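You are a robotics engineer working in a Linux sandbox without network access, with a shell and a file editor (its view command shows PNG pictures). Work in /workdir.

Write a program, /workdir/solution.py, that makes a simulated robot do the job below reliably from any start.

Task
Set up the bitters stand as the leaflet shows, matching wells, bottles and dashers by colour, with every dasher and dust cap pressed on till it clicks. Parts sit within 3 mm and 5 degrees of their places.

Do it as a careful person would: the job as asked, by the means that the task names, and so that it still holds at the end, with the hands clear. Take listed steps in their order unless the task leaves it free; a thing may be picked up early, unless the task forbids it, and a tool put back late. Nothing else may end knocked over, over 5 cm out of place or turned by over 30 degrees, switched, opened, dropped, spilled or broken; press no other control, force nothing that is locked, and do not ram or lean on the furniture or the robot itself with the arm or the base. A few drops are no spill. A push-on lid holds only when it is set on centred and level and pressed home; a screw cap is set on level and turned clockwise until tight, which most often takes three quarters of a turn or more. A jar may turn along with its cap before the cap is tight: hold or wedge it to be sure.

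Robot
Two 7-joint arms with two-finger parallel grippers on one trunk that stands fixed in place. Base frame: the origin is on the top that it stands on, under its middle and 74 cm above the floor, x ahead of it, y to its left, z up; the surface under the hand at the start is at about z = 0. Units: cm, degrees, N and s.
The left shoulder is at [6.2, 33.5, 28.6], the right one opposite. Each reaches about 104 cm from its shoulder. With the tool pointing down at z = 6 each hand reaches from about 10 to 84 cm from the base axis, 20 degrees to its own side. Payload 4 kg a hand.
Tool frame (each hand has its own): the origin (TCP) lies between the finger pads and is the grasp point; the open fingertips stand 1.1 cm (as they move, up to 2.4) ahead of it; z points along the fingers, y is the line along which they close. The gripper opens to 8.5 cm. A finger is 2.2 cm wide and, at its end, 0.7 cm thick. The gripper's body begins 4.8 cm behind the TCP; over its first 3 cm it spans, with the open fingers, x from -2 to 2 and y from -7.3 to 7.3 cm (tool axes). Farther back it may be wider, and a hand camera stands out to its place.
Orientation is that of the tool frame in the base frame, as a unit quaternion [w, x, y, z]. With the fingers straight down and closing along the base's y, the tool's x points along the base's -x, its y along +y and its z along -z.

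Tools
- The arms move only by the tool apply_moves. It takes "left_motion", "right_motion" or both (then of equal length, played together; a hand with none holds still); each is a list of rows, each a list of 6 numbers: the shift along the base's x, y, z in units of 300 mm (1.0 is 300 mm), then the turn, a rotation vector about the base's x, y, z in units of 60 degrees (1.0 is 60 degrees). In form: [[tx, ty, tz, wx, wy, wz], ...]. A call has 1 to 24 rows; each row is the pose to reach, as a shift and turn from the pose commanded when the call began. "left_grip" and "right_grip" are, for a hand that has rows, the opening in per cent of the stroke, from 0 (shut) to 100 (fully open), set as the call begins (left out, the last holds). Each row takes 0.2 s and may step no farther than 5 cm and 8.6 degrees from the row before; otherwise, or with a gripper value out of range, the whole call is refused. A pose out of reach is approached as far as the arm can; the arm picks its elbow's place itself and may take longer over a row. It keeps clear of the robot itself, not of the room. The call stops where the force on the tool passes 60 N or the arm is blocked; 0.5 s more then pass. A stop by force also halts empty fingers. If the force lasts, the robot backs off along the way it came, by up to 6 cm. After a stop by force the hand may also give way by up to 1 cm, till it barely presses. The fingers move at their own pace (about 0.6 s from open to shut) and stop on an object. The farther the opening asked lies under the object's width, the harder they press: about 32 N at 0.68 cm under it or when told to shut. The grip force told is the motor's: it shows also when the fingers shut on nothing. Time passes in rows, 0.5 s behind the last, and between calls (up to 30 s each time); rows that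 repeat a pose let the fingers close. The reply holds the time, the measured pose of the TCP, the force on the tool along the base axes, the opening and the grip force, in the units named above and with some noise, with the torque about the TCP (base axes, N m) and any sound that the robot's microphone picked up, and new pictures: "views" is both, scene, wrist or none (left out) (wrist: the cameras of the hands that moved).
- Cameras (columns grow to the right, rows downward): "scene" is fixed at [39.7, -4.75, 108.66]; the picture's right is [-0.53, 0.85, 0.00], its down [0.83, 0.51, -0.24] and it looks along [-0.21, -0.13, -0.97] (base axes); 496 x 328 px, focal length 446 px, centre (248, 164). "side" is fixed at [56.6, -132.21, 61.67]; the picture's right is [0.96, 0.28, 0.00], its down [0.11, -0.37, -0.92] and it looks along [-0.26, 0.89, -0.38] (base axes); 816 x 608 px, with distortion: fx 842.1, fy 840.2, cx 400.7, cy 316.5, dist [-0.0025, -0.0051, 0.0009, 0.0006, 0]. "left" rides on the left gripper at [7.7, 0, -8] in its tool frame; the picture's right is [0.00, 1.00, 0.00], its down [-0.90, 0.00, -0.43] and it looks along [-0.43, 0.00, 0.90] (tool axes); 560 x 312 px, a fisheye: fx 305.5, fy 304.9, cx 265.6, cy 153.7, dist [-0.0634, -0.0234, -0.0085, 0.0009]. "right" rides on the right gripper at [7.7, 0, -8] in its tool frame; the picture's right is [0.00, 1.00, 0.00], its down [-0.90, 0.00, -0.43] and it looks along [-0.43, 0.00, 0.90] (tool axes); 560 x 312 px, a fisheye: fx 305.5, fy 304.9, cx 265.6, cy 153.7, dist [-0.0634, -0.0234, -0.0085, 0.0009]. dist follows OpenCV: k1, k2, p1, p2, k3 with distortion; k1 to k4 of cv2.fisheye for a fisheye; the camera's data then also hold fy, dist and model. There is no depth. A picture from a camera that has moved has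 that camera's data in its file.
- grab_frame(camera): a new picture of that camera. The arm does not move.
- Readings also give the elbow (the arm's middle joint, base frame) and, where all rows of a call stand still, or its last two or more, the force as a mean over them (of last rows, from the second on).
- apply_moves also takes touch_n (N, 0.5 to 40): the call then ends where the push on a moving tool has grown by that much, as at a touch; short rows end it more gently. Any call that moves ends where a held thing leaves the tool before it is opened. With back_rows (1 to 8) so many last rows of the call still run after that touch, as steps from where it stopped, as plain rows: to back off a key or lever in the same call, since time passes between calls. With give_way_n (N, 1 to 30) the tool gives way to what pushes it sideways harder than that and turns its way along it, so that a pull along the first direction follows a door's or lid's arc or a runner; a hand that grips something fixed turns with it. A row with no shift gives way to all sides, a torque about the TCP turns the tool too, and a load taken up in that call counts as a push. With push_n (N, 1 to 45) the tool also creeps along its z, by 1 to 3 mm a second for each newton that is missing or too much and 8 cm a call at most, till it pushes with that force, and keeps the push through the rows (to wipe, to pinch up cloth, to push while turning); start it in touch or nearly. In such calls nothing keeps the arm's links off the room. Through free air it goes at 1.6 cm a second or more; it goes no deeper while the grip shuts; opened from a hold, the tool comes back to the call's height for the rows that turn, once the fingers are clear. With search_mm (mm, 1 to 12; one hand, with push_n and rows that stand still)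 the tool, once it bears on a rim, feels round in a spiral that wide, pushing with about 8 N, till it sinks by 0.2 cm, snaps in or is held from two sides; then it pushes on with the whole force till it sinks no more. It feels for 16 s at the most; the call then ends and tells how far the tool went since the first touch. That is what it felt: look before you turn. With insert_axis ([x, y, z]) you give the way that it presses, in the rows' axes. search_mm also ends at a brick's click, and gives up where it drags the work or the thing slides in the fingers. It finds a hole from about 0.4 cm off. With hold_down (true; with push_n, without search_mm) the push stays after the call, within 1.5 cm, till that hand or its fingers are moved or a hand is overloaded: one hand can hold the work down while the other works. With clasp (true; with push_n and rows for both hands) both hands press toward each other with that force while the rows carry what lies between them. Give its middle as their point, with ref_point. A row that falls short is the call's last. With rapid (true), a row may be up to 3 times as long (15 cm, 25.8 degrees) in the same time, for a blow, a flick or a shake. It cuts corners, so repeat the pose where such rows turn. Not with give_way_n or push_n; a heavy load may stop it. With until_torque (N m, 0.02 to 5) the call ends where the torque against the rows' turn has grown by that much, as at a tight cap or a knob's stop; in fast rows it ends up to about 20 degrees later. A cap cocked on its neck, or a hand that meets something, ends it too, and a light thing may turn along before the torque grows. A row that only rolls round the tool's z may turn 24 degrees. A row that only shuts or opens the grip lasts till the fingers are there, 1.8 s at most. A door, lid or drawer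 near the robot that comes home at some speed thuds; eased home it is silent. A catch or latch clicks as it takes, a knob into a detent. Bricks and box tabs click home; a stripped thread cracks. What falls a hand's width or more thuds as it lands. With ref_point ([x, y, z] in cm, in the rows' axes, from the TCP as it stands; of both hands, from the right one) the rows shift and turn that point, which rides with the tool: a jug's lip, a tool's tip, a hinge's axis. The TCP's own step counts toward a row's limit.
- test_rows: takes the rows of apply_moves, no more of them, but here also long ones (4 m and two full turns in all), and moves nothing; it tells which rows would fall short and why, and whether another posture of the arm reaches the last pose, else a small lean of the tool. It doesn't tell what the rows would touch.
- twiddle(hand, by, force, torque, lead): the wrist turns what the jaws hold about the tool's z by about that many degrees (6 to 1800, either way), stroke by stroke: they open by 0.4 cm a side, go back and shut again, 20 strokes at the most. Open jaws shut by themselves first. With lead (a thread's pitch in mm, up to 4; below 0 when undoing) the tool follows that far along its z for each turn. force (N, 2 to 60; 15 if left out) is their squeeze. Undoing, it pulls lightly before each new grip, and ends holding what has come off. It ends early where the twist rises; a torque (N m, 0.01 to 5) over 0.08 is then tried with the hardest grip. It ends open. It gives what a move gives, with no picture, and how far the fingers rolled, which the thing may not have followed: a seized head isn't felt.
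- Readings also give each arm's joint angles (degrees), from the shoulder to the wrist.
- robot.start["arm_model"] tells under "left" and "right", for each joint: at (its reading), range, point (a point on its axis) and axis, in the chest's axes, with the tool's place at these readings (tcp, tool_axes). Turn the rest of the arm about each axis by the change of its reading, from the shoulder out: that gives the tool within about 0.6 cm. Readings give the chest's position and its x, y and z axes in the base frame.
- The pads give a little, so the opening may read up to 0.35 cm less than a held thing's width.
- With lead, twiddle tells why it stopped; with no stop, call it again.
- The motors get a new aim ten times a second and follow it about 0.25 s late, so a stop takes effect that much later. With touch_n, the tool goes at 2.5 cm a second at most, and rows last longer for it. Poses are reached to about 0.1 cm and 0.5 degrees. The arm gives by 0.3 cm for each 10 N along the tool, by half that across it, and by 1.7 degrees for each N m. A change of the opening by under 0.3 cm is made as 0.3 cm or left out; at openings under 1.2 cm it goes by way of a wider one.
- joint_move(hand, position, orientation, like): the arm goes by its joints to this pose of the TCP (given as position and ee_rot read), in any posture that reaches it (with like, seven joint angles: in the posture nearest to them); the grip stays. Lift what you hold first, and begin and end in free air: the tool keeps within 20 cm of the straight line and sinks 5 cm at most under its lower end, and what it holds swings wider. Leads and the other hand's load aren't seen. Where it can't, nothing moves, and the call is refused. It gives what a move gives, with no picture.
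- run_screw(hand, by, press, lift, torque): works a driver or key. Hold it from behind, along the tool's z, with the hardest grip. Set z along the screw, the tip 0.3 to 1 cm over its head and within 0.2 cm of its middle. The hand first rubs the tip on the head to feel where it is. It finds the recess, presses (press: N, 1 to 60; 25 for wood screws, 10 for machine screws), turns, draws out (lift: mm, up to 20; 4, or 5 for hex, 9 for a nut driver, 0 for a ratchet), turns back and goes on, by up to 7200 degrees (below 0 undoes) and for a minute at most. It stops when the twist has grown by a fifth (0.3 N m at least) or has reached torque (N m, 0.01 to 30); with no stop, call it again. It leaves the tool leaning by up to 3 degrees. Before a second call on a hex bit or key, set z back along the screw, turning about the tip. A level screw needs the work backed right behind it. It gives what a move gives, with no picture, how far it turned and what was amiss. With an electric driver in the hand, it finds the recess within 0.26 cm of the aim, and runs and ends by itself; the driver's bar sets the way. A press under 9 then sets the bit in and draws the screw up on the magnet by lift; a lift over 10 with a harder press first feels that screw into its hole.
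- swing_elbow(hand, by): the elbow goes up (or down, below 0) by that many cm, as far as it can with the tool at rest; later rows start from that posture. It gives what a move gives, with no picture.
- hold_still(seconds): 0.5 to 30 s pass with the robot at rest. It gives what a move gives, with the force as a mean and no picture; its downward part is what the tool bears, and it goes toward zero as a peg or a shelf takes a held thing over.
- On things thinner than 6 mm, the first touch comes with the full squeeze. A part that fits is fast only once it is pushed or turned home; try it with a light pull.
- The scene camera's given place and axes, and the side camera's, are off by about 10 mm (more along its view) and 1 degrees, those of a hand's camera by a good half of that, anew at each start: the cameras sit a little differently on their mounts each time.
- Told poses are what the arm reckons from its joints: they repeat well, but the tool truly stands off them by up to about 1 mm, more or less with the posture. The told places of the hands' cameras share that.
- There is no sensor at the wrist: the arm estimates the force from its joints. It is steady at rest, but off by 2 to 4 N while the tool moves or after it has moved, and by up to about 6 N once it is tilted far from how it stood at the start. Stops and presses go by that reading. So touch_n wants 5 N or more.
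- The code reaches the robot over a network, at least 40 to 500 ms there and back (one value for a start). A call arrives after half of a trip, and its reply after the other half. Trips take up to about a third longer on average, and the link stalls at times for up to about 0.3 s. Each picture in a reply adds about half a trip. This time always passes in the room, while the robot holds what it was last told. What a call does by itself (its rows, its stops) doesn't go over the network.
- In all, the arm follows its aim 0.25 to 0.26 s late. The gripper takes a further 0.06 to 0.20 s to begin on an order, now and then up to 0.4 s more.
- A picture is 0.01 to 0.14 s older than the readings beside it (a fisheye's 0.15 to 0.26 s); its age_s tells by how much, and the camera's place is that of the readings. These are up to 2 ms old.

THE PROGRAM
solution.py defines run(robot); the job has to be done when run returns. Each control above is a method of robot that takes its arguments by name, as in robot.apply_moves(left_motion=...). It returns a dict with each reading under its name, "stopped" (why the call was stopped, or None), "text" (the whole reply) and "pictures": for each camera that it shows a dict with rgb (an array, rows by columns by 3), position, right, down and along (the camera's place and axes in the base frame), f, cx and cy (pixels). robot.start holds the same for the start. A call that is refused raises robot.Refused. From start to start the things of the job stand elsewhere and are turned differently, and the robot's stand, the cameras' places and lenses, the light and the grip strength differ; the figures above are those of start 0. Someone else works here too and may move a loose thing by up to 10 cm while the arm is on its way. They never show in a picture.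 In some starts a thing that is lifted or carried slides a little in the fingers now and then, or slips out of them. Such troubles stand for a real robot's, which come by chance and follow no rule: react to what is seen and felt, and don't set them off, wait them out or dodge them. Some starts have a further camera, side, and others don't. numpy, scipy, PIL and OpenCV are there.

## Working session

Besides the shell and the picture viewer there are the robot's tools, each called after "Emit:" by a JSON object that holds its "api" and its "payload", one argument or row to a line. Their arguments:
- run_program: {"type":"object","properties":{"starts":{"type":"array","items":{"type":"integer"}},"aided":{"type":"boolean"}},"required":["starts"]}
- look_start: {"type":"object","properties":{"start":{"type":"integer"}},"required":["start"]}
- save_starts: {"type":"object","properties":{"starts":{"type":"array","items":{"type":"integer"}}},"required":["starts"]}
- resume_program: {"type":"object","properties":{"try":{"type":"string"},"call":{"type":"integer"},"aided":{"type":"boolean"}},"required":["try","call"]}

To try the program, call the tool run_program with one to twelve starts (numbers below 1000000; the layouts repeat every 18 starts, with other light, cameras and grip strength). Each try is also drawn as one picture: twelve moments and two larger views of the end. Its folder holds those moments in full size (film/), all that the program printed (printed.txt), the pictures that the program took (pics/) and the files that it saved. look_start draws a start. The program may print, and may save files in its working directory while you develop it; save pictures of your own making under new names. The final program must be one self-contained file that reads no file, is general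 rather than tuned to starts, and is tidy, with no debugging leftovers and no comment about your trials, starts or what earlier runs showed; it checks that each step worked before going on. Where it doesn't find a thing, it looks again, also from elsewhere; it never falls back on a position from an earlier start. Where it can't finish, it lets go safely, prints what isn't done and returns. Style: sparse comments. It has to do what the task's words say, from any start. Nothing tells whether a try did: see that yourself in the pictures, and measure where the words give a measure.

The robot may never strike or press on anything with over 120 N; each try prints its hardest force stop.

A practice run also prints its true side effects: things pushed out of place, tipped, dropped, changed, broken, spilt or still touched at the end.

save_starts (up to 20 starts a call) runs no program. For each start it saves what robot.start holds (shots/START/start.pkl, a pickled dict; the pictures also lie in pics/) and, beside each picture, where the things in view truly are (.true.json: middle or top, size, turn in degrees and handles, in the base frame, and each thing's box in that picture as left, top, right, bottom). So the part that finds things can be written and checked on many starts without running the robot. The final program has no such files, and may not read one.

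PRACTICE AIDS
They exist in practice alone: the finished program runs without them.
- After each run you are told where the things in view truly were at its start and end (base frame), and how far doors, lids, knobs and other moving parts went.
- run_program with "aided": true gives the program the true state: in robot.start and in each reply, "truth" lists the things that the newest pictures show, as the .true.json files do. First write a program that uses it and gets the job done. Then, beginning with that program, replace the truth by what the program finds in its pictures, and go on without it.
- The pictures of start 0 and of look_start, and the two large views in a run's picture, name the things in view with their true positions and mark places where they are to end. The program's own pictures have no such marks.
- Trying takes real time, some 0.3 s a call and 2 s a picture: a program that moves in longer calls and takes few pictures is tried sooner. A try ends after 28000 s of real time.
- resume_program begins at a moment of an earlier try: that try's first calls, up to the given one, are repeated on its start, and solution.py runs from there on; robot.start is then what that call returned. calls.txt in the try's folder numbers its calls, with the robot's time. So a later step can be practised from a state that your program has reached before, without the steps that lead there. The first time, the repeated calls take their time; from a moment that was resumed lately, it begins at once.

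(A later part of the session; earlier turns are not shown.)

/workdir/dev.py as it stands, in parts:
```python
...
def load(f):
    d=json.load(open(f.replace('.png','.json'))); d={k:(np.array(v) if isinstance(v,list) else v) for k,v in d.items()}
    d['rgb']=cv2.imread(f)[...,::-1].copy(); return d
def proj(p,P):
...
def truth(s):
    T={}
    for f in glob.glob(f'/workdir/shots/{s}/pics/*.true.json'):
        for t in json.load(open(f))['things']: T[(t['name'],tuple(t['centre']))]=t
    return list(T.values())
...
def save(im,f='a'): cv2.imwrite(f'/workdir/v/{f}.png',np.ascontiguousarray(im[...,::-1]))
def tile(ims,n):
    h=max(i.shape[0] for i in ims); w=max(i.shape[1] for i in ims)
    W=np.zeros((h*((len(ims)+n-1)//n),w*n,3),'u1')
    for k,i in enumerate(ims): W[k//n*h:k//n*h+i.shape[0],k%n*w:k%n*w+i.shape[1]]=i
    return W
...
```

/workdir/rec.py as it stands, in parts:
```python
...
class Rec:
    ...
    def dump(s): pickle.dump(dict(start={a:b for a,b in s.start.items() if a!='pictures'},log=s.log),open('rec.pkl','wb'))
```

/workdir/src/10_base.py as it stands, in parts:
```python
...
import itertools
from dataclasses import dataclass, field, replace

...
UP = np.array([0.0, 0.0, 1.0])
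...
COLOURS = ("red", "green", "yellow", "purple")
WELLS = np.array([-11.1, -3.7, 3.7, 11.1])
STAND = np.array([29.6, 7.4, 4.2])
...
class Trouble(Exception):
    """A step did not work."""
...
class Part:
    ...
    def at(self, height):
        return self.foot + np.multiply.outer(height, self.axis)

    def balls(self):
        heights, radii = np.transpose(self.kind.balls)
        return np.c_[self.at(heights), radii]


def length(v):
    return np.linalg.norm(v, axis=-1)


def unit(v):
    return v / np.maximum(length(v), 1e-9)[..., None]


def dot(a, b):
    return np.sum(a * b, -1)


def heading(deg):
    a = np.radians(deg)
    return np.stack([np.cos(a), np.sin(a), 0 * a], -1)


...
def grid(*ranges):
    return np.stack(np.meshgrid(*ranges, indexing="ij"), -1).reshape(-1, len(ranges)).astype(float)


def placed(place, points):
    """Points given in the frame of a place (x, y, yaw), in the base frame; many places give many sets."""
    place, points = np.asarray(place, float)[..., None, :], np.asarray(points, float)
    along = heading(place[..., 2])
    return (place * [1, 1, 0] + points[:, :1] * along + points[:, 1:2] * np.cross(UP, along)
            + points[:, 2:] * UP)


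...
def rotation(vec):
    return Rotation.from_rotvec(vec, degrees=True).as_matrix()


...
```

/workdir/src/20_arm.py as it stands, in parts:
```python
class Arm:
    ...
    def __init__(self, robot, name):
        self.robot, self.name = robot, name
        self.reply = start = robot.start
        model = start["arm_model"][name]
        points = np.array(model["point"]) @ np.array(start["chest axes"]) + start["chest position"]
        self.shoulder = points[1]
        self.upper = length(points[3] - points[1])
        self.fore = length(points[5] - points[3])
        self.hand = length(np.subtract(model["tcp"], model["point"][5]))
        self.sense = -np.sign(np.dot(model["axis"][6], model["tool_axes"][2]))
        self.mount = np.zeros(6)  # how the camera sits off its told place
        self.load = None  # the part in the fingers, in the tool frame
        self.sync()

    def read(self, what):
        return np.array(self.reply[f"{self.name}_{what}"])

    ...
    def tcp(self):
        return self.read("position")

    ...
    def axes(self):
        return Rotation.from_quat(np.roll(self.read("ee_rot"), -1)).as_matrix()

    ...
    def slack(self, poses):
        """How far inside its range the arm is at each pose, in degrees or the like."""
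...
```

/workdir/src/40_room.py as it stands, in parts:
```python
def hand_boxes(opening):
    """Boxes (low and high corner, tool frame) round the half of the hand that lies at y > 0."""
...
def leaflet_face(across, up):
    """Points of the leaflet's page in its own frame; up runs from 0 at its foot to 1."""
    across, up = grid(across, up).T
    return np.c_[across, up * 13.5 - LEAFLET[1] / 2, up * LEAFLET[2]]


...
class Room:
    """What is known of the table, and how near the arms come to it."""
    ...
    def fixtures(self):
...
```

Emit:
{"api": "resume_program", "payload": {
  "try": "runs/015_start25",
  "call": 32,
  "aided": true
}}

```text
start 25: the program ran to its end; ended at 53 s after 2 calls; force stops 0; side effects: none; picture: runs/017_start25/film.png
truly, at the start (base frame, cm): bitters stand middle [31.6, -3.4, 2.1], turned -94.0 degrees; red bitters bottle middle [8.6, 9.1, 6.8], turned -8.0 degrees; green bitters bottle middle [31.4, 35.1, 6.8], turned -18.0 degrees; yellow bitters bottle middle [20.6, 30.7, 6.8], turned 70.0 degrees; purple bitters bottle middle [27.2, 19.2, 6.8], turned 111.0 degrees; red dasher middle [22.3, -19.9, 3.6], turned 90.0 degrees; dust cap middle [38.9, -14.1, 1.1], turned -127.0 degrees; green dasher middle [15.9, -8.5, 3.0], turned 96.0 degrees; dust cap middle [28.6, -24.4, 1.1], turned -123.0 degrees; yellow dasher middle [13.8, -28.1, 1.3], turned -97.0 degrees; dust cap middle [51.4, -16.2, 1.1], turned 70.0 degrees; purple dasher middle [13.3, -15.4, 3.0], turned -148.0 degrees; dust cap middle [43.6, -19.3, 1.1], turned 83.0 degrees; leaflet middle [49.7, 15.1, 13.3], turned -91.0 degrees; nozzle middle [36.3, -48.6, 2.5], turned 172.0 degrees; nozzle rest middle [36.3, -49.5, 0.7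], turned -90.0 degrees
truly, at the end (base frame, cm): bitters stand middle [31.6, -3.4, 2.1], turned -94.0 degrees; red bitters bottle middle [8.6, 9.1, 6.8], turned -8.0 degrees; green bitters bottle middle [31.4, 35.1, 6.8], turned -18.0 degrees; yellow bitters bottle middle [20.6, 30.7, 6.8], turned 70.0 degrees; purple bitters bottle middle [27.2, 19.2, 6.8], turned 111.0 degrees; red dasher middle [22.3, -19.9, 3.6], turned 90.0 degrees; dust cap middle [38.9, -14.1, 1.1], turned -127.0 degrees; green dasher middle [15.9, -8.5, 3.0], turned 96.0 degrees; dust cap middle [28.6, -24.4, 1.1], turned -123.0 degrees; yellow dasher middle [13.8, -28.1, 1.3], turned -97.0 degrees; dust cap middle [51.4, -16.2, 1.1], turned 70.0 degrees; purple dasher middle [13.3, -15.4, 3.0], turned -148.0 degrees; dust cap middle [43.6, -19.3, 1.1], turned 83.0 degrees; drying block middle [22.3, -17.0, 1.0], turned -90.0 degrees; leaflet middle [49.7, 15.1, 13.3], turned -91.0 degrees
[31.6 -3.4 24.  89.4 -0.2] [ 175.3  -34.6  100.1  103.3   35.6   73.3 -175.3] [ 29.4 -33.6  63.6] [ 13.2 -24.7  69.1]
right hand would fall short: row 4, 5, 6, 7, 8, 9, 10, 11 (row 4: joint 1 at its end (1 is at the shoulder); short by 0.5 cm and 4.0 degrees; another posture of the arm reaches the last pose)
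```

```bash
cd /workdir
cat > off.py <<'E'
"offline helpers: recorded runs"
import sys, glob, pickle, os, importlib, types, time
import numpy as np, cv2
from dev import load, tile, save
np.set_printoptions(precision=2,suppress=True,linewidth=200)
def lib():
    m=types.ModuleType('S'); sys.modules['S']=m
    for f in sorted(glob.glob('/workdir/src/*.py')):
        if 'dev' not in os.path.basename(f): exec(compile(open(f).read(),f,'exec'),m.__dict__)
    return m
RUNS={int(d.split('start')[1]):d for d in glob.glob('/workdir/runs/01[456]_start*')}
def raw(d):
    fs=sorted(f for f in glob.glob(d+'/pics/*.png') if f.endswith(('left.png','right.png')))
    return [(int(os.path.basename(f).split('_')[0]),'left' if 'left' in os.path.basename(f) else 'right',load(f)) for f in fs]
def things(d): return pickle.load(open(d+'/truth.pkl','rb'))
E
python3 - <<'E'
from off import *
from dev import proj
for s in sorted(RUNS)[::2]:
    P=raw(RUNS[s]); T=things(RUNS[s]); L=[t for t in T if t['name']=='leaflet'][0]
    S=lib(); g=np.c_[S.grid(np.arange(12,50,1.),np.arange(-35,35,1.)),np.zeros(38*70)]
    page=S.placed([*L['centre'][:2],L['yaw']],S.leaflet_face(np.linspace(-19,19,30),np.linspace(.1,.9,20)))
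    for cam in('left','right'):
        W=[];Q=[]
        for n,c,p in P:
            if c!=cam: continue
            for pts,o,q in((g,W,50),(page,Q,75)):
                uv=proj(p,pts).round().astype(int); ok=(uv[:,0]>40)&(uv[:,0]<520)&(uv[:,1]>0)&(uv[:,1]<200)
                if ok.sum()>250: o.append(np.percentile(p['rgb'][uv[ok,1],uv[ok,0]],q,axis=0))
        W=np.array(W);Q=np.array(Q); w=np.median(W,0); q=np.median(Q,0)
        print(s,cam[0],w,'range R',np.percentile(W[:,0],[15,85]).round(),'white',q,'ratio',q/w,(q/w)/(q/w)[1])
E
```

```text
18 l [132. 107.  76.] range R [125. 144.] white [152.88 140.75 125.  ] ratio [1.16 1.32 1.64] [0.88 1.   1.25]
18 r [143. 107.  75.] range R [135. 145.] white nan ratio [nan nan nan] [nan nan nan]
20 l [135.  108.   78.5] range R [132. 150.] white [182.5 178.  167. ] ratio [1.35 1.65 2.13] [0.82 1.   1.29]
20 r [145. 114.  80.] range R [142. 156.] white [192. 181. 168.] ratio [1.32 1.59 2.1 ] [0.83 1.   1.32]
22 l [145.5 113.   81. ] range R [135. 154.] white [173. 163. 151.] ratio [1.19 1.44 1.86] [0.82 1.   1.29]
22 r [126.5 102.5  75.5] range R [121. 132.] white [158.25 158.5  152.5 ] ratio [1.25 1.55 2.02] [0.81 1.   1.31]
24 l [126.  101.   75.5] range R [120. 133.] white [169.88 163.   155.5 ] ratio [1.35 1.61 2.06] [0.84 1.   1.28]
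24 r [140.5 102.5  72. ] range R [127. 147.] white [182. 163. 148.] ratio [1.3  1.59 2.06] [0.81 1.   1.29]
26 l [144.5 111.   79. ] range R [138. 151.] white [186.5 176.5 165.5] ratio [1.29 1.59 2.09] [0.81 1.   1.32]
26 r [146.5 111.   78. ] range R [143. 159.] white [206.  193.  183.5] ratio [1.41 1.74 2.35] [0.81 1.   1.35]
28 l [144.5 116.   83. ] range R [131. 149.] white [165.  157.  144.5] ratio [1.14 1.35 1.74] [0.84 1.   1.29]
28 r [132.  106.5  76.5] range R [126. 138.] white nan ratio [nan nan nan] [nan nan nan]
30 l [141.5 110.   78.5] range R [135. 160.] white [218. 205. 186.] ratio [1.54 1.86 2.37] [0.83 1.   1.27]
30 r [128.  104.   76.5] range R [120. 130.] white [171.  171.  164.5] ratio [1.34 1.64 2.15] [0.81 1.   1.31]
32 l [164. 128.  94.] range R [155. 171.] white [196.5 184.  172.5] ratio [1.2  1.44 1.84] [0.83 1.   1.28]
32 r [146. 115.  87.] range R [134. 163.] white [182. 174. 164.] ratio [1.25 1.51 1.89] [0.82 1.   1.25]
34 l [144.5 113.5  76. ] range R [131. 160.] white [196. 188. 169.] ratio [1.36 1.66 2.22] [0.82 1.   1.34]
34 r [150. 115.  76.] range R [144. 160.] white [203. 190. 169.] ratio [1.35 1.65 2.22] [0.82 1.   1.35]
numpy/_core/fromnumeric.py:3860: RuntimeWarning: Mean of empty slice.
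  return _methods._mean(a, axis=axis, dtype=dtype,
numpy/_core/_methods.py:144: RuntimeWarning: invalid value encountered in scalar divide
  ret = ret.dtype.type(ret / rcount)
```

```bash
cd /workdir && cat > src/30_picture.py <<'E'
WOOD = np.array([140.0, 115.0, 88.0])


def ramp(x, zero, one):
    return np.clip((x - zero) / (one - zero), 0, 1)


def wood_gain(images):
    """Channel gains that bring a camera's view of the table top to its usual colour."""
    pixels = np.vstack([image[::3, ::3].reshape(-1, 3) for image in images]) + 1.0
    r, g, b = pixels.T
    return WOOD / np.median(pixels[(r > 70) & (r > 1.08 * g) & (r < 1.55 * g) & (g > 1.15 * b) & (g < 1.75 * b)], 0)


class Picture:
    """A picture of a hand's camera."""

    def __init__(self, arm, data):
        self.arm, self.data = arm, data
        self.told = np.array([data["right"], data["down"], data["along"]], float)
        self.tcp, self.axes, self.opening = arm.tcp, arm.axes, arm.opening
        self.depth = None

    @cached_property
    def rgb(self):
        return (self.data["rgb"] * self.arm.gain).astype(np.float32)

    @cached_property
    def maps(self):
        """How much each pixel looks like each material, from 0 to 1."""
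        hue, saturation, value = cv2.split(cv2.cvtColor(cv2.GaussianBlur(self.rgb, (0, 0), 0.6), cv2.COLOR_RGB2HSV))

        def hues(middle, sure, not_):
            return ramp(abs((hue - middle + 180) % 360 - 180), not_, sure)

        vivid = ramp(saturation, 0.1, 0.22) * ramp(saturation * value, 6, 14)
        return {
            "red": hues(356, 10, 20) * vivid,
            "green": hues(135, 35, 60) * vivid,
            "yellow": hues(54, 9, 15) * vivid,
            "purple": hues(270, 25, 45) * vivid,
        }

    @property
    def position(self):
        return self.data["position"] + self.arm.mount[:3] @ self.told

    def project(self, points, mount=None):
        mount, data = self.arm.mount if mount is None else mount, self.data
        local = ((points - data["position"]) @ self.told.T - mount[:3]) @ rotation(mount[3:])
        aside = np.hypot(local[..., 0], local[..., 1]) + 1e-9
        angle = np.minimum(np.arctan2(aside, local[..., 2]), 1.25)
        scale = angle * np.polyval([*data["dist"][::-1], 1], angle ** 2) / aside
        return local[..., :2] * scale[..., None] * [data["f"], data["fy"]] + [data["cx"], data["cy"]]

    def cover(self, balls):
        """Note how far away the hand and the given balls block the view."""
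        height, width = self.data["rgb"].shape[:2]
        self.depth = np.zeros((height, width), np.float32)
        cv2.circle(self.depth, (int(self.data["cx"]), int(self.data["cy"])), int(0.9 * self.data["f"]), 1000.0, -1)
        distances, pixels = length(balls[:, :3] - self.position), self.project(balls[:, :3])
        for i in np.argsort(-distances):
            if distances[i] > 2 * balls[i, 3] and abs(pixels[i] - [width / 2, height / 2]).max() < 1.08 * self.data["f"]:
                size = self.data["f"] * balls[i, 3] / distances[i]
                cv2.circle(self.depth, pixels[i].round().astype(int), int(size + 1), float(distances[i]), -1)
        for (low, high), side in itertools.product(hand_boxes(self.opening)[:3], (-1, 1)):
            corners = grid(*np.c_[low - 0.15, high + 0.15]) * [1, side, 1]
            outline = cv2.convexHull(self.project(self.tcp + corners @ self.axes.T).astype(np.int32))
            cv2.fillConvexPoly(self.depth, outline, 0.0)
        self.depth[[0, -1]] = self.depth[:, [0, -1]] = 0
        return self

    def locate(self, points):
        """The pixel (row, column) of each point, and whether the point is in view."""
        pixels = np.clip(self.project(points).round().astype(int), 0, np.subtract(self.depth.shape[::-1], 1))
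        index = pixels[..., 1], pixels[..., 0]
        return index, length(points - self.position) < self.depth[index]

    def edges(self, points, outside, material, reach):
        """Where an outline truly runs near its expected points: pixels, their normals and the contrast."""
        pixels = self.project(points)
        normals = unit(self.project(outside) - pixels)
        steps = np.arange(-reach - 2, reach + 2.1, 0.5)
        lines = (pixels[:, None] + steps[:, None] * normals[:, None]).astype(np.float32)
        colours = cv2.remap(cv2.GaussianBlur(self.rgb, (0, 0), 0.7), lines, None, cv2.INTER_LINEAR)
        inside = cv2.remap(self.maps[material], lines, None, cv2.INTER_LINEAR)
        contrast = length(colours[:, 4:] - colours[:, :-4])
        peak = (contrast[:, 1:-1] >= contrast[:, :-2]) & (contrast[:, 1:-1] > contrast[:, 2:])
        merit = peak * np.sqrt(contrast[:, 1:-1]) * (0.1 + inside[:, :-6]) * np.exp(-(steps[3:-3] / reach) ** 2)
        best, row = merit.argmax(1) + 1, np.arange(len(points))
        before, top, after = (contrast[row, best + i] for i in (-1, 0, 1))
        shift = steps[best + 2] + 0.25 * (before - after) / np.minimum(before - 2 * top + after, -1e-6)
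        good = (merit.max(1) > 0) & self.locate(points)[1]
        return pixels + np.where(good, shift, 0)[:, None] * normals, normals, top * good
E
cat > src/35_fixtures.py <<'E'
class Plane:
    """Square cells over the table."""

    def __init__(self, cell, x=(-10, 90), y=(-70, 70)):
        self.cell, self.origin = cell, np.array([x[0], y[0], 0.0])
        xs, ys = np.arange(*x, cell), np.arange(*y, cell)
        self.points = grid(xs, ys, [0]).reshape(len(xs), len(ys), 3)

    def views(self, pictures, height):
        """For each picture, the pixel of each cell at a height, and how well it is seen."""
        points = self.points + height * UP
        for picture in pictures:
            index, seen = picture.locate(points)
            steep = (picture.position[2] - height) / length(points - picture.position)
            yield picture, index, (seen * ramp(steep, 0.35, 0.7)).astype(np.float32)

    def ring(self, inner, outer):
        """A filter that averages over a ring."""
        steps = np.arange(-int(outer / self.cell), int(outer / self.cell) + 1) * self.cell
        radius = np.hypot(steps, steps[:, None])
        kernel = ((radius >= inner) & (radius <= outer)).astype(np.float32)
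        return kernel / kernel.sum()

    def best_row(self, scores, offsets):
        """The place (x, y, yaw) of a row of features whose scores add up best, and their mean."""
        best = (-np.inf, None)
        for yaw in np.arange(0, 360, 2.0):
            steps = np.round(np.outer(offsets, heading(yaw)[:2]) / self.cell).astype(int)
            total = sum(np.roll(score, -step, (0, 1)) for score, step in zip(scores, steps))
            if total.max() > best[0]:
                best = total.max(), np.r_[self.points.reshape(-1, 3)[total.argmax(), :2], yaw]
        return best[1], best[0] / len(offsets)


def ring_scores(plane, picture, index, weight):
    kernel = plane.ring(0, 3.4) * 0
    band, hole = plane.ring(2.65, 3.4), plane.ring(0, 2.0)
    seen = cv2.filter2D(weight, -1, band)
    scores = []
    for colour in COLOURS:
        flat = picture.maps[colour][index] * weight
        scores.append((cv2.filter2D(flat, -1, band) - 1.5 * cv2.filter2D(flat, -1, hole)) / np.maximum(seen, 0.6))
    return np.array(scores), seen


def find_stand(pictures):
    plane, total, seen = Plane(0.4), 0, 0.5
    for view in plane.views(pictures, STAND[2]):
        scores, weight = ring_scores(plane, *view)
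        total, seen = total + ndimage.maximum_filter(scores, (1, 5, 5)) * weight, seen + weight
    place, score = plane.best_row(total / seen, WELLS)
    print("stand", place, score)  # dev
    return place if score > 0.2 else None


def ring_outlines(colour):
    """Points on the two edges of a well's ring in the stand's frame, and points just off the ring."""
    spokes, middle = heading(np.arange(0, 360, 10)), [WELLS[COLOURS.index(colour)], 0, STAND[2]]
    return (middle + np.vstack([spokes * r for r in radii]) for radii in ((2.62, 3.42), (2.57, 3.47)))


def fit_stand(pictures, stand, arm=None):
    """The stand's exact place; with an arm, the mount of its camera is fitted too."""
    def solve(sights, scale):
        def misses(x):
            mount = x[3:] if arm else None
            parts = [dot(p.project(placed(x[:3], points), mount) - pixels, normals)
                     for p, points, pixels, normals in sights]
            return np.concatenate(parts + [x[3:] * 0.5])

        fit = optimize.least_squares(misses, np.r_[stand, arm.mount if arm else []], loss="cauchy", f_scale=scale)
        if arm:
            arm.mount = fit.x[3:]
        return fit.x[:3], np.median(abs(fit.fun))

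    sights = []
    for picture, colour in itertools.product(pictures, COLOURS):
        middle = np.array([[WELLS[COLOURS.index(colour)], 0, STAND[2]]])
        x, y, _ = placed(stand, middle)[0]
        plane = Plane(0.15, (x - 6, x + 6), (y - 6, y + 6))
        scores, seen = ring_scores(plane, *next(plane.views([picture], STAND[2])))
        score = scores[COLOURS.index(colour)] * (seen > 0.6) * (length(plane.points - [x, y, 0]) < 2.4)
        if score.max() > 0.5:
            pixel = picture.project(plane.points.reshape(-1, 3)[score.argmax()] + STAND[2] * UP)
            sights.append((picture, middle, pixel, np.eye(2)))
    if len(sights) < (8 if arm else 2):
        raise Trouble("the stand's rings are not in view")
    stand, _ = solve(sights, 2.0)

    for reach in (3, 2, 2):
        sights = []
        for picture, colour in itertools.product(pictures, COLOURS):
            points, outside = ring_outlines(colour)
            pixels, normals, contrast = picture.edges(placed(stand, points), placed(stand, outside), colour, reach)
            good = contrast > 12
            sights.append((picture, points[good], pixels[good], normals[good]))
        stand, miss = solve(sights, 0.5)
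    print("fit_stand", stand, arm.mount.round(2).tolist() if arm else "", round(miss, 2), sum(len(s[1]) for s in sights))  # dev
    return stand
E
sed -i 's/^from dataclasses import dataclass, field, replace/from dataclasses import dataclass, field, replace\nfrom functools import cached_property/' src/10_base.py
sed -i '/kernel = plane.ring(0, 3.4) \* 0/d' src/35_fixtures.py
cat >> off.py <<'E'
class FakeArm:
    def __init__(s,name): s.name=name; s.mount=np.zeros(6); s.gain=None; s.opening=8.5; s.shoulder=np.array([6.2,33.5 if name=='left' else -33.5,28.6])
_c,_s=np.cos(np.radians(25.3)),np.sin(np.radians(25.3))
def camtool():
    st=pickle.load(open('/workdir/shots/0/start.pkl','rb')); p=st['pictures']['right']
    from scipy.spatial.transform import Rotation as R
    A=R.from_quat(np.roll(st['right_ee_rot'],-1)).as_matrix()
    return np.array([p['right'],p['down'],p['along']])@A,(np.array(p['position'])-st['right_position'])@A
CT=camtool()
def pictures(S,d):
    arms={n:FakeArm(n) for n in('left','right')}; out=[]; R=raw(d)
    for n,a in arms.items(): a.gain=S.wood_gain([p['rgb'] for k,c,p in R if c==n][:5])
    for k,c,p in R:
        a=arms[c]; told=np.array([p['right'],p['down'],p['along']]); a.axes=told.T@CT[0]; a.tcp=p['position']-a.axes@CT[1]
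        q=S.Picture(a,p); q.n=k; out.append(q.cover(np.zeros((0,4))))
    return arms,out
E
cat > /tmp/t1.py <<'E'
import sys; sys.path.insert(0,'/workdir')
from off import *
S=lib(); M={}
for s in sorted(RUNS):
    arms,P=pictures(S,RUNS[s]); T=things(RUNS[s]); t=[t for t in T if t['name']=='bitters stand'][0]
    print(s,t['centre'][:2],t['yaw'],end=' '); t0=time.time()
    st=S.find_stand([p for p in P if p.n<=18]); t1=time.time()
    for a in arms.values():
        Q=[p for p in P if p.arm is a and p.n>18 and p.tcp[2]<26]
        S.fit_stand(Q,st,a)
    M[s]={n:a.mount for n,a in arms.items()}
print(t1-t0,time.time()-t1)
pickle.dump(M,open('/workdir/mounts.pkl','wb'))
E
python3 /tmp/t1.py
```

```text
18 [27.5, -4.1] -44.0 stand [ 27.2  -4.  316. ] 0.83119696
fit_stand [ 27.56  -4.14 320.48] [-0.63, -0.46, 1.22, -0.28, 2.43, -4.06] 0.32 1321
fit_stand [ 27.49  -4.2  312.6 ] [-0.14, -0.05, -0.29, 0.2, -0.82, 3.25] 0.36 1333
19 [36.3, 3.6] -88.0 stand [ 36.4   3.6 272. ] 0.8230631
fit_stand [ 36.35   3.53 287.81] [-2.7, 0.51, 0.8, -0.72, 7.62, -14.42] 0.36 1301
fit_stand [ 36.26   3.62 281.26] [-1.87, 0.08, -0.28, -0.33, 4.37, -7.99] 0.31 1324
20 [39.9, -2.1] 90.0 stand [39.2 -1.6 88. ] 0.8478271
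fit_stand [39.87 -2.11 37.9 ] [5.74, 2.91, 1.44, 0.47, -21.98, 46.71] 0.32 1313
fit_stand [39.84 -2.06 84.48] [0.46, -0.01, 0.88, 0.38, -1.95, 4.52] 0.3 1311
21 [32.0, -3.2] -88.0 stand [ 32.   -3.2 272. ] 0.7657857
fit_stand [ 32.05  -3.15 272.15] [-0.2, 0.33, 0.66, -0.57, -0.27, -0.22] 0.41 1280
fit_stand [ 32.    -3.02 329.9 ] [-6.54, 3.35, 0.25, 0.11, 24.45, -52.28] 0.3 1332
22 [42.1, 0.7] 93.0 stand [42.   1.2 96. ] 0.8843097
fit_stand [42.03  0.74 92.44] [-0.1, -0.22, -0.16, -0.15, -0.3, 0.33] 0.32 1329
fit_stand [42.19  0.71 92.59] [-0.13, -0.58, -0.07, -1.26, 0.3, 0.53] 0.4 1320
23 [39.4, 5.3] -88.0 stand [ 39.2   5.2 272. ] 0.79278874
fit_stand [ 39.36   5.3  285.05] [-1.26, 0.47, 0.6, -0.29, 5.99, -11.5] 0.3 1302
fit_stand [ 39.41   5.28 271.79] [-0.11, 0.1, 0.79, -0.49, 0.19, 0.48] 0.34 1301
24 [36.7, 9.8] -89.0 stand [ 36.  10. 270.] 0.80421036
fit_stand [ 36.71   9.91 257.08] [1.14, 0.59, 0.8, -0.69, -4.55, 12.1] 0.42 1289
fit_stand [ 36.59   9.87 258.21] [2.33, 0.04, 0.29, -0.3, -5.24, 11.71] 0.4 1309
25 [31.6, -3.4] -94.0 stand [ 32.   -3.6 268. ] 0.81410146
fit_stand [ 31.62  -3.38 283.46] [-2.58, 0.34, -0.21, 0.1, 7.59, -15.15] 0.3 1317
fit_stand [ 31.59  -3.46 265.64] [-0.65, 0.55, -0.39, 0.46, -0.29, 0.08] 0.33 780
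26 [36.4, -9.4] -102.0 stand [ 36.4  -9.6 258. ] 0.85627246
fit_stand [ 36.43  -9.48 256.85] [0.19, 0.42, 1.51, -0.24, -0.51, 0.7] 0.32 1281
fit_stand [ 36.39  -9.41 255.71] [0.67, -0.43, -0.3, -0.24, -0.7, 1.63] 0.33 1329
27 [42.2, 11.5] 85.0 stand [42.4 11.6 84. ] 0.8327376
fit_stand [42.2  11.58 84.17] [0.32, -0.33, 0.12, -0.59, 0.24, -0.02] 0.39 1310
fit_stand [42.25 11.49 85.29] [0.64, 0.27, -0.14, -0.03, -0.11, -0.63] 0.33 1301
28 [41.2, 7.2] -8.0 stand [ 41.2   7.2 354. ] 0.8222965
fit_stand [ 41.18   7.18 343.24] [1.67, -0.92, 0.5, -0.39, -3.6, 8.08] 0.32 1320
fit_stand [ 41.05   7.17 351.85] [0.27, 0.03, 0.44, 0.16, -0.14, -0.34] 0.44 1319
29 [33.6, -9.8] -98.0 stand [ 32.8 -10.4 264. ] 0.79746294
fit_stand [ 33.61  -9.84 262.14] [-0.07, -0.95, 0.75, 0.23, 0.17, 0.63] 0.29 1324
fit_stand [ 33.62  -9.97 262.61] [0.05, 0.42, -0.68, 0.09, 0.22, 0.59] 0.34 1328
30 [36.0, -15.5] -84.0 stand [ 36.4 -15.2 276. ] 0.83986723
fit_stand [ 35.89 -15.62 274.83] [0.27, -0.02, 0.18, 0.34, -0.19, 0.63] 0.44 1309
fit_stand [ 35.99 -15.52 287.45] [-2.05, -0.11, -1.01, -0.03, 4.63, -10.82] 0.37 1331
31 [41.0, 3.8] -92.0 stand [ 40.8   4.  268. ] 0.8702787
fit_stand [ 41.02   3.81 273.05] [-1.39, 0.17, 0.68, -0.02, 2.57, -5.42] 0.3 1314
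fit_stand [ 41.02   3.82 267.51] [-0.38, 0.54, 0.04, -0.95, 0.11, 0.14] 0.28 1299
32 [32.0, 11.8] 89.0 stand [32. 12. 90.] 0.7931193
fit_stand [32.1  11.8  98.18] [-1.12, -0.21, -0.22, -0.05, 3.8, -7.96] 0.27 1337
fit_stand [32.15 11.83 75.08] [1.75, 0.85, 0.02, -0.57, -6.09, 12.44] 0.34 1304
33 [38.2, -5.8] -71.0 stand [ 38.4  -6.4 288. ] 0.7955824
fit_stand [ 38.18  -5.79 288.9 ] [-0.05, 0.25, -0.41, -0.02, 0.22, -0.22] 0.36 1326
fit_stand [ 38.26  -5.9  290.53] [0.22, -0.11, -1.19, -0.1, 1.16, -0.86] 0.33 1323
34 [37.1, 2.7] -74.0 stand [ 37.2   2.4 286. ] 0.8259735
fit_stand [ 37.11   2.78 285.  ] [0.59, -0.5, -0.09, -0.42, -0.14, 0.47] 0.31 1325
fit_stand [ 37.23   2.75 286.83] [0.61, -0.13, -0.49, 0.11, 0.15, -0.21] 0.34 1332
35 [47.4, 5.0] 4.0 stand [47.6  4.8  4. ] 0.86427474
fit_stand [47.47  4.97  4.36] [-0.27, -0.19, -0.27, 0.47, -0.13, -0.24] 0.36 1332
fit_stand [47.38  5.   29.83] [-3.62, 0.8, 0.75, -0.23, 11.64, -23.61] 0.28 1310
0.44170355796813965 1.4395701885223389
```

```bash
cd /workdir && sed -i 's/Q=\[p for p in P if p.arm is a and p.n>18 and p.tcp\[2\]<26\]/Q=[p for p in P if p.arm is a and p.n>0]/' /tmp/t1.py && python3 /tmp/t1.py | awk '{printf "%s%s", $0, (NR%3?" | ":"\n")}' | sed 's/fit_stand//g; s/stand \[[^]]*\] [0-9.]*//' | cut -c1-230
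cat > /tmp/t2.py <<'E'
import sys; sys.path.insert(0,'/workdir')
from off import *
S=lib(); M=pickle.load(open('/workdir/mounts.pkl','rb'))
for s in (19,22,27,35):
    arms,P=pictures(S,RUNS[s]); T=things(RUNS[s]); t=[t for t in T if t['name']=='bitters stand'][0]
    a=arms['right']; a.mount=M[s]['right']; Q=[p for p in P if p.arm is a and p.n>18 and p.tcp[2]<26]
    st=S.fit_stand(Q,np.r_[t['centre'][:2],t['yaw']])
    for p in Q[:3]:
        o=[]
        for c in S.COLOURS:
            pts,out=S.ring_outlines(c); W=S.placed(st,pts); px,n,con=p.edges(W,S.placed(st,out),c,2)
            e=S.dot(px-p.project(W),n); sc=S.length(p.project(S.placed(st,out))-p.project(W))/.05; g=con>12
            if g.sum()<40: continue
            A=np.c_[n,np.arange(72)<36,np.arange(72)>=36][g]; x=np.linalg.lstsq(A,e[g],rcond=None)[0]
            o.append('%s %s %.2f'%(c[0],x.round(2),np.median(abs(A@x-e[g]))))
        print(s,round(p.tcp[2]),*o)
E
python3 /tmp/t2.py | grep -v fit_st
```

```text
18 [27.5, -4.1] -44.0  |  [ 27.55  -4.14 315.7 ] [0.03, -0.43, 1.21, -0.18, 0.29, 0.24] 0.34 2425 |  [ 27.5   -4.19 315.76] [-0.55, -0.15, -0.31, -0.05, 0.51, 0.38] 0.43 3198
19 [36.3, 3.6] -88.0  |  [ 36.34   3.54 272.11] [-0.75, 0.05, 0.59, -0.88, 0.8, -0.27] 0.4 3032 |  [ 36.26   3.63 272.32] [-0.56, -0.06, -0.36, -0.28, 0.34, 0.05] 0.4 2860
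20 [39.9, -2.1] 90.0  |  [39.85 -2.15 89.62] [0.12, 0.45, 0.26, 0.56, -0.01, -0.11] 0.37 2963 |  [39.84 -2.07 89.65] [-0.07, -0.09, 0.85, 0.23, -0.02, -0.22] 0.38 2884
21 [32.0, -3.2] -88.0  |  [ 32.05  -3.14 272.47] [-0.29, 0.36, 0.67, -0.5, -0.02, -0.49] 0.44 2876 |  [ 32.11  -3.1  272.37] [0.25, 0.24, -1.24, 0.17, 0.02, -0.19] 0.39 3123
22 [42.1, 0.7] 93.0  |  [42.03  0.73 93.3 ] [-0.27, -0.25, -0.14, -0.23, 0.19, -0.49] 0.33 3153 |  [42.18  0.71 93.12] [-0.16, -0.51, -0.1, -1.12, 0.44, -0.01] 0.46 2410
23 [39.4, 5.3] -88.0  |  [ 39.34   5.31 272.12] [0.33, 0.34, 0.53, -0.43, 0.44, 0.15] 0.32 3205 |  [ 39.4    5.28 272.04] [-0.09, 0.13, 0.79, -0.42, 0.18, 0.26] 0.38 2449
24 [36.7, 9.8] -89.0  |  [ 36.66   9.92 271.25] [-0.25, 0.53, 0.77, -0.55, 0.94, -0.9] 0.46 3067 |  [ 36.58   9.86 271.2 ] [0.51, -0.2, 0.17, -0.11, 0.53, 0.04] 0.42 2638
25 [31.6, -3.4] -94.0  |  [ 31.64  -3.37 266.04] [-0.28, -0.13, -0.4, -0.13, 0.21, 0.58] 0.36 2693 |  [ 31.59  -3.47 265.95] [-0.63, 0.39, -0.4, 0.16, -0.28, -0.28] 0.38 2191
26 [36.4, -9.4] -102.0  |  [ 36.44  -9.48 257.65] [0.07, 0.46, 1.53, -0.14, -0.09, -0.02] 0.38 2666 |  [ 36.39  -9.43 257.7 ] [0.44, -0.4, -0.34, -0.16, 0.03, -0.21] 0.38 3147
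27 [42.2, 11.5] 85.0  |  [42.2  11.58 84.57] [0.23, -0.28, 0.14, -0.47, 0.5, -0.35] 0.45 2875 |  [42.24 11.49 84.64] [0.69, 0.32, -0.11, 0.09, -0.31, -0.02] 0.45 2964
28 [41.2, 7.2] -8.0  |  [ 41.17   7.2  352.08] [0.37, -0.91, 0.38, -0.02, 0.24, 0.06] 0.36 2874 |  [ 41.05   7.18 351.87] [0.29, 0.07, 0.48, 0.27, -0.18, -0.38] 0.46 2299
29 [33.6, -9.8] -98.0  |  [ 33.6   -9.85 262.45] [-0.07, -0.89, 0.78, 0.37, 0.19, 0.3] 0.36 2823 |  [ 33.61 -10.   262.23] [0.15, 0.45, -0.73, 0.15, -0.05, 0.9] 0.44 3230
30 [36.0, -15.5] -84.0  |  [ 35.89 -15.63 275.97] [0.17, -0.08, 0.21, 0.22, 0.18, -0.48] 0.52 2874 |  [ 35.98 -15.51 276.19] [-0.41, -0.24, -1.1, 0.21, -0.2, -0.66] 0.46 3290
31 [41.0, 3.8] -92.0  |  [ 41.03   3.81 267.56] [-0.69, 0.13, 0.64, 0.09, 0.22, -0.5] 0.31 3208 |  [ 41.02   3.81 267.68] [-0.35, 0.56, 0.03, -0.89, 0.08, -0.03] 0.33 2387
32 [32.0, 11.8] 89.0  |  [32.1  11.8  89.06] [0.1, -0.28, -0.27, -0.05, -0.02, 0.3] 0.32 3106 |  [32.13 11.85 89.21] [0.02, 0.72, -0.09, -0.46, -0.0, -0.31] 0.37 2292
33 [38.2, -5.8] -71.0  |  [ 38.19  -5.78 289.32] [-0.16, 0.31, -0.42, 0.1, 0.52, -0.58] 0.42 2954 |  [ 38.26  -5.89 289.36] [0.5, -0.06, -1.17, -0.02, 0.43, 0.18] 0.41 3042
34 [37.1, 2.7] -74.0  |  [ 37.12   2.79 285.75] [0.48, -0.5, -0.13, -0.42, 0.2, -0.23] 0.39 3241 |  [ 37.22   2.75 286.  ] [0.68, -0.12, -0.5, 0.1, -0.13, 0.56] 0.43 2869
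35 [47.4, 5.0] 4.0  |  [47.47  4.97  4.39] [-0.26, -0.19, -0.28, 0.46, -0.16, -0.26] 0.38 2587 |  [47.37  5.02  4.39] [-0.45, -0.0, 0.37, -0.28, 0.69, -0.68] 0.35 2466
0.43428516387939453 2.6052396297454834 | 
19 24 r [-0.35  0.1   0.61 -0.17] 0.27 g [-0.32 -0.16  0.4  -0.15] 0.30 y [-0.6  -0.05  0.21 -0.19] 0.14
19 17 r [-0.09 -0.23  0.55 -0.26] 0.29 g [ 0.01 -0.02  0.18 -0.2 ] 0.23 y [ 0.23  0.01 -0.03 -0.09] 0.13 p [ 0.42 -0.37  0.4  -0.08] 0.35
19 24 r [-0.03 -0.28  0.23 -0.22] 0.33 g [-0.32 -0.28  0.34 -0.25] 0.28 y [-0.47 -0.21  0.1  -0.14] 0.21 p [-0.18 -0.1   0.47  0.06] 0.33
22 24 g [-0.46 -0.42  0.48 -0.  ] 0.37 y [-0.18 -0.09  0.3   0.04] 0.19 p [ 0.15  0.23  0.76 -0.08] 0.21
22 17 r [-0.21  0.53  0.29 -0.21] 0.22 g [-0.22  0.44  0.54 -0.24] 0.34 y [-0.44  0.6  -0.   -0.09] 0.19 p [-0.52  0.68  0.8  -0.12] 0.25
22 24 r [ 0.18  0.2   0.6  -0.13] 0.19 g [ 0.25 -0.07  0.64 -0.19] 0.33 y [ 0.37 -0.23  0.35 -0.17] 0.24 p [ 0.53 -0.25  0.34 -0.14] 0.46
27 24 g [-0.24 -0.23  0.47 -0.17] 0.25 y [-0.13  0.06  0.28  0.03] 0.19 p [0.   0.33 0.84 0.08] 0.20
27 17 r [ 0.21  0.1   0.44 -0.2 ] 0.18 g [ 0.13 -0.23  0.38 -0.18] 0.34 y [-0.01  0.06  0.01 -0.06] 0.27 p [-0.21  0.35  0.71 -0.14] 0.26
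27 24 r [-0.04 -0.28  0.58 -0.26] 0.25 g [-0.08 -0.24  0.72 -0.22] 0.31 y [ 0.34 -0.42  0.45 -0.17] 0.26 p [ 0.5  -0.35  0.17 -0.14] 0.43
35 24 r [ 0.27  0.04  0.46 -0.16] 0.17 g [ 0.33 -0.11  0.58 -0.1 ] 0.27 y [ 0.2   0.19  0.11 -0.05] 0.13 p [ 0.18  0.24  0.64 -0.04] 0.22
35 17 r [-0.02  0.11  0.5  -0.22] 0.24 g [ 0.11 -0.06  0.32 -0.16] 0.26 y [-0.03 -0.09 -0.13 -0.12] 0.12
35 24 r [-0.27 -0.29  0.62 -0.16] 0.27 g [-0.16  0.02  0.45 -0.22] 0.22 y [ 0.03 -0.14  0.24 -0.16] 0.19 p [-0.05 -0.16  0.22 -0.09] 0.34
```

```bash
cd /workdir && cat >> off.py <<'E'
def true_parts(S,T):
    out=[]
    for t in T:
        n=t['name']; c=np.array(t['centre'],float)
        k=S.BOTTLE if 'bottle' in n else S.DASHER if 'dasher' in n else S.CAP if n=='dust cap' else None
        if k is None: continue
        h={'bottle':13.5,'dasher':5.9,'dust cap':2.1}[k.name]/2
        ax=S.UP.copy() if t['tilt']<30 else S.heading(t['yaw']+90)
        p=S.Part(k,n.split()[0] if k is not S.CAP else 'black',c-h*ax,ax)
        if p.upright: p.foot[2]=t['foot_top_z'][0]
        if not any(q.kind is k and S.length(q.foot-p.foot)<.5 for q in out): out.append(p)
    return out
def place(T,n):
    t=[t for t in T if t['name']==n]
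    return np.r_[t[0]['centre'][:2],t[0]['yaw']] if t else None
def calibrated(S,s):
    M=pickle.load(open('/workdir/mounts.pkl','rb')); arms,P=pictures(S,RUNS[s])
    for n,a in arms.items(): a.mount=M[s][n]
    return arms,P,things(RUNS[s])
def crop(p,c,r,size=140,marks=()):
    uv=p.project(np.array(c)); k=size/2/(r*305/np.linalg.norm(c-p.position))
    A=np.array([[k,0,size/2-k*uv[0]],[0,k,size/2-k*uv[1]]]); im=cv2.warpAffine(np.clip(p.rgb*1.2,0,255).astype('u1'),A,(size,size),flags=cv2.INTER_CUBIC)
    for pts,col in marks:
        for q in np.atleast_2d(pts): cv2.circle(im,tuple((A@[*q,1]*8).round().astype(int)),4,col,-1,cv2.LINE_AA,3)
    return im
E
cat > /tmp/t3.py <<'E'
import sys; sys.path.insert(0,'/workdir')
from off import *
S=lib(); D={}; ims=[]
rng=np.random.default_rng(0)
for s in sorted(RUNS):
    arms,P,T=calibrated(S,s); parts=true_parts(S,T); room=S.Room([]); room.stand=place(T,'bitters stand'); room.leaflet=place(T,'leaflet'); blk=place(T,'drying block')
    fix=room.fixtures()
    for p in P:
        p.cover(np.vstack([fix]+[q.balls() for q in parts if q.kind is S.BOTTLE]))
        hsv=cv2.cvtColor(cv2.GaussianBlur(p.rgb,(0,0),.6),cv2.COLOR_RGB2HSV)
        def add(k,pts,dmax=50):
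            pts=np.atleast_2d(pts); i,ok=p.locate(pts+0); ok=p.depth[i]>S.length(pts-p.position)-3.5*(k in('glass','neck') or 'label' in k); ok&=S.length(pts-p.position)<dmax
            D.setdefault(k,[]).append(hsv[i][ok])
        for q in parts:
            v=S.unit(p.position-q.at(2)); e2=S.unit(v-q.axis*(v@q.axis)); e1=np.cross(q.axis,e2); steep=abs(v@q.axis)
            side=lambda z,r:q.at(z)+r*(np.cos(np.radians([-35,0,35]))[:,None]*e2+np.sin(np.radians([-35,0,35]))[:,None]*e1)
            if q.kind is S.BOTTLE:
                if steep<.9: add('label '+q.colour,np.vstack([side(z,2.35) for z in(2,4,6)]),70)
                add('glass',side(9.6,1.7),70); add('neck',q.at([11.5,12.5]),70)
            elif q.kind is S.DASHER:
                if steep<.85: add('collar side '+q.colour,side(1.95,1.35))
                if q.upright: add('collar top '+q.colour,q.at(2.5)+1.15*np.array([e1,-e1,e2])); add('cone',side(3,.6))
                else: add('cork',side(.6,.75))
                if steep<.9: add('spout',q.at([4.6,5.2]))
            else: add('cap',q.at([.7,1.4]) if steep<.9 else q.at(1.9))
        if blk is not None:
            add('block',S.placed(blk,[[x,y,2] for x in(-5.8,0,5.8) for y in(-1.5,1.5)])); add('hole',S.placed(blk,[[x,0,2] for x in S.HOLES]))
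        add('wood',np.c_[rng.uniform([10,-35],[45,35],(100,2)),np.zeros(100)],70)
        page=S.placed(room.leaflet,S.leaflet_face(np.linspace(-19,19,10),np.linspace(.1,.9,8))); i,ok=p.locate(page)
        if (p.position-page.mean(0))@(-S.heading(room.leaflet[2]+90)*.9+.45*S.UP)>8: D.setdefault('page',[]).append(hsv[i][p.depth[i]>1])
        n=S.heading(np.round(room.leaflet[2]/45)*45+90); add('wall',S.placed(np.r_[room.leaflet[:2]+32*n[:2],np.round(room.leaflet[2]/45)*45],[[x,0,0] for x in range(-50,50,5)]),90)
    for q in parts:
        if q.kind is S.DASHER and len(ims)<55 and (not q.upright or rng.random()<.25) or q.kind is S.CAP and rng.random()<.06:
            V=[p for p in P if p.locate(q.at(2))[1]]; V.sort(key=lambda p:S.length(p.position-q.foot))
            ims+=[crop(p,q.at(2.5 if q.kind is S.DASHER else 1),4,marks=[(p.project(q.at([0,5.9 if q.kind is S.DASHER else 2.1])),(0,255,255))]) for p in V[:4:2]]
for k in sorted(D):
    x=np.vstack(D[k]); m={'red':0}.get(k.split()[-1]); 
    x[:,0]=np.where(x[:,0]>320,x[:,0]-360,x[:,0]); q=np.percentile(x,[5,20,50,80,95],axis=0)
    print('%-20s'%k,len(x),'H',q[:,0].round(),'S',(q[:,1]*100).round(),'V',q[:,2].round())
save(tile(ims,11))
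E
python3 /tmp/t3.py | sed 's/\. */ /g'
```

```text
block                943 H [27 28 30 31 33 ] S [32 36 42 46 49 ] V [143 158 172 185 199 ]
cap                  1309 H [  4 24 195 226 250 ] S [ 4 9 13 38 54 ] V [ 16 22 40 80 104 ]
collar side green    329 H [ 77 89 101 136 140 ] S [45 56 62 67 73 ] V [ 34 42 53 132 161 ]
collar side purple   357 H [-33 1 279 303 315 ] S [29 43 51 58 63 ] V [ 38 43 53 110 170 ]
collar side red      320 H [ 0 7 9 12 14 ] S [65 80 87 92 96 ] V [ 56 65 78 94 165 ]
collar side yellow   238 H [29 41 44 48 52 ] S [35 77 88 93 96 ] V [ 80 93 110 139 222 ]
collar top green     482 H [100 117 129 138 145 ] S [26 31 38 44 48 ] V [ 97 113 126 139 160 ]
collar top purple    441 H [259 264 269 277 288 ] S [29 34 42 48 52 ] V [103 117 131 145 168 ]
collar top red       428 H [-4 -1 4 8 11 ] S [37 48 57 65 71 ] V [113 130 147 163 178 ]
collar top yellow    282 H [46 48 49 51 53 ] S [38 48 57 64 70 ] V [136 161 182 201 220 ]
cone                 1676 H [-17 11 26 45 265 ] S [ 4 8 19 32 48 ] V [ 64 73 85 106 134 ]
cork                 271 H [23 31 34 35 38 ] S [11 37 40 42 45 ] V [ 83 120 163 182 196 ]
glass                2323 H [16 19 22 24 28 ] S [37 47 54 61 71 ] V [28 33 38 44 56 ]
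hole                 616 H [  6 22 27 29 265 ] S [15 27 72 84 93 ] V [ 22 28 39 86 127 ]
label green          1525 H [ 93 106 119 125 128 ] S [40 50 59 65 70 ] V [39 49 60 70 80 ]
label purple         2064 H [-32 279 285 300 315 ] S [40 47 55 61 64 ] V [38 46 58 70 81 ]
label red            2011 H [4 5 6 8 9 ] S [71 80 88 92 95 ] V [ 61 71 82 93 104 ]
label yellow         1324 H [39 41 44 45 46 ] S [85 90 94 97 99 ] V [ 75 88 101 114 126 ]
neck                 1305 H [16 18 21 26 34 ] S [41 55 69 77 85 ] V [33 52 65 75 85 ]
page                 17134 H [ 28 141 214 226 259 ] S [ 2 4 5 12 37 ] V [ 55 104 163 190 206 ]
spout                1074 H [ -1 20 28 34 240 ] S [ 4 11 23 35 44 ] V [ 70 81 94 111 163 ]
wall                 936 H [-1 3 7 10 63 ] S [ 5 26 29 32 36 ] V [ 38 48 54 58 107 ]
wood                 21272 H [28 30 31 32 34 ] S [27 33 38 41 45 ] V [ 96 126 143 157 170 ]
```

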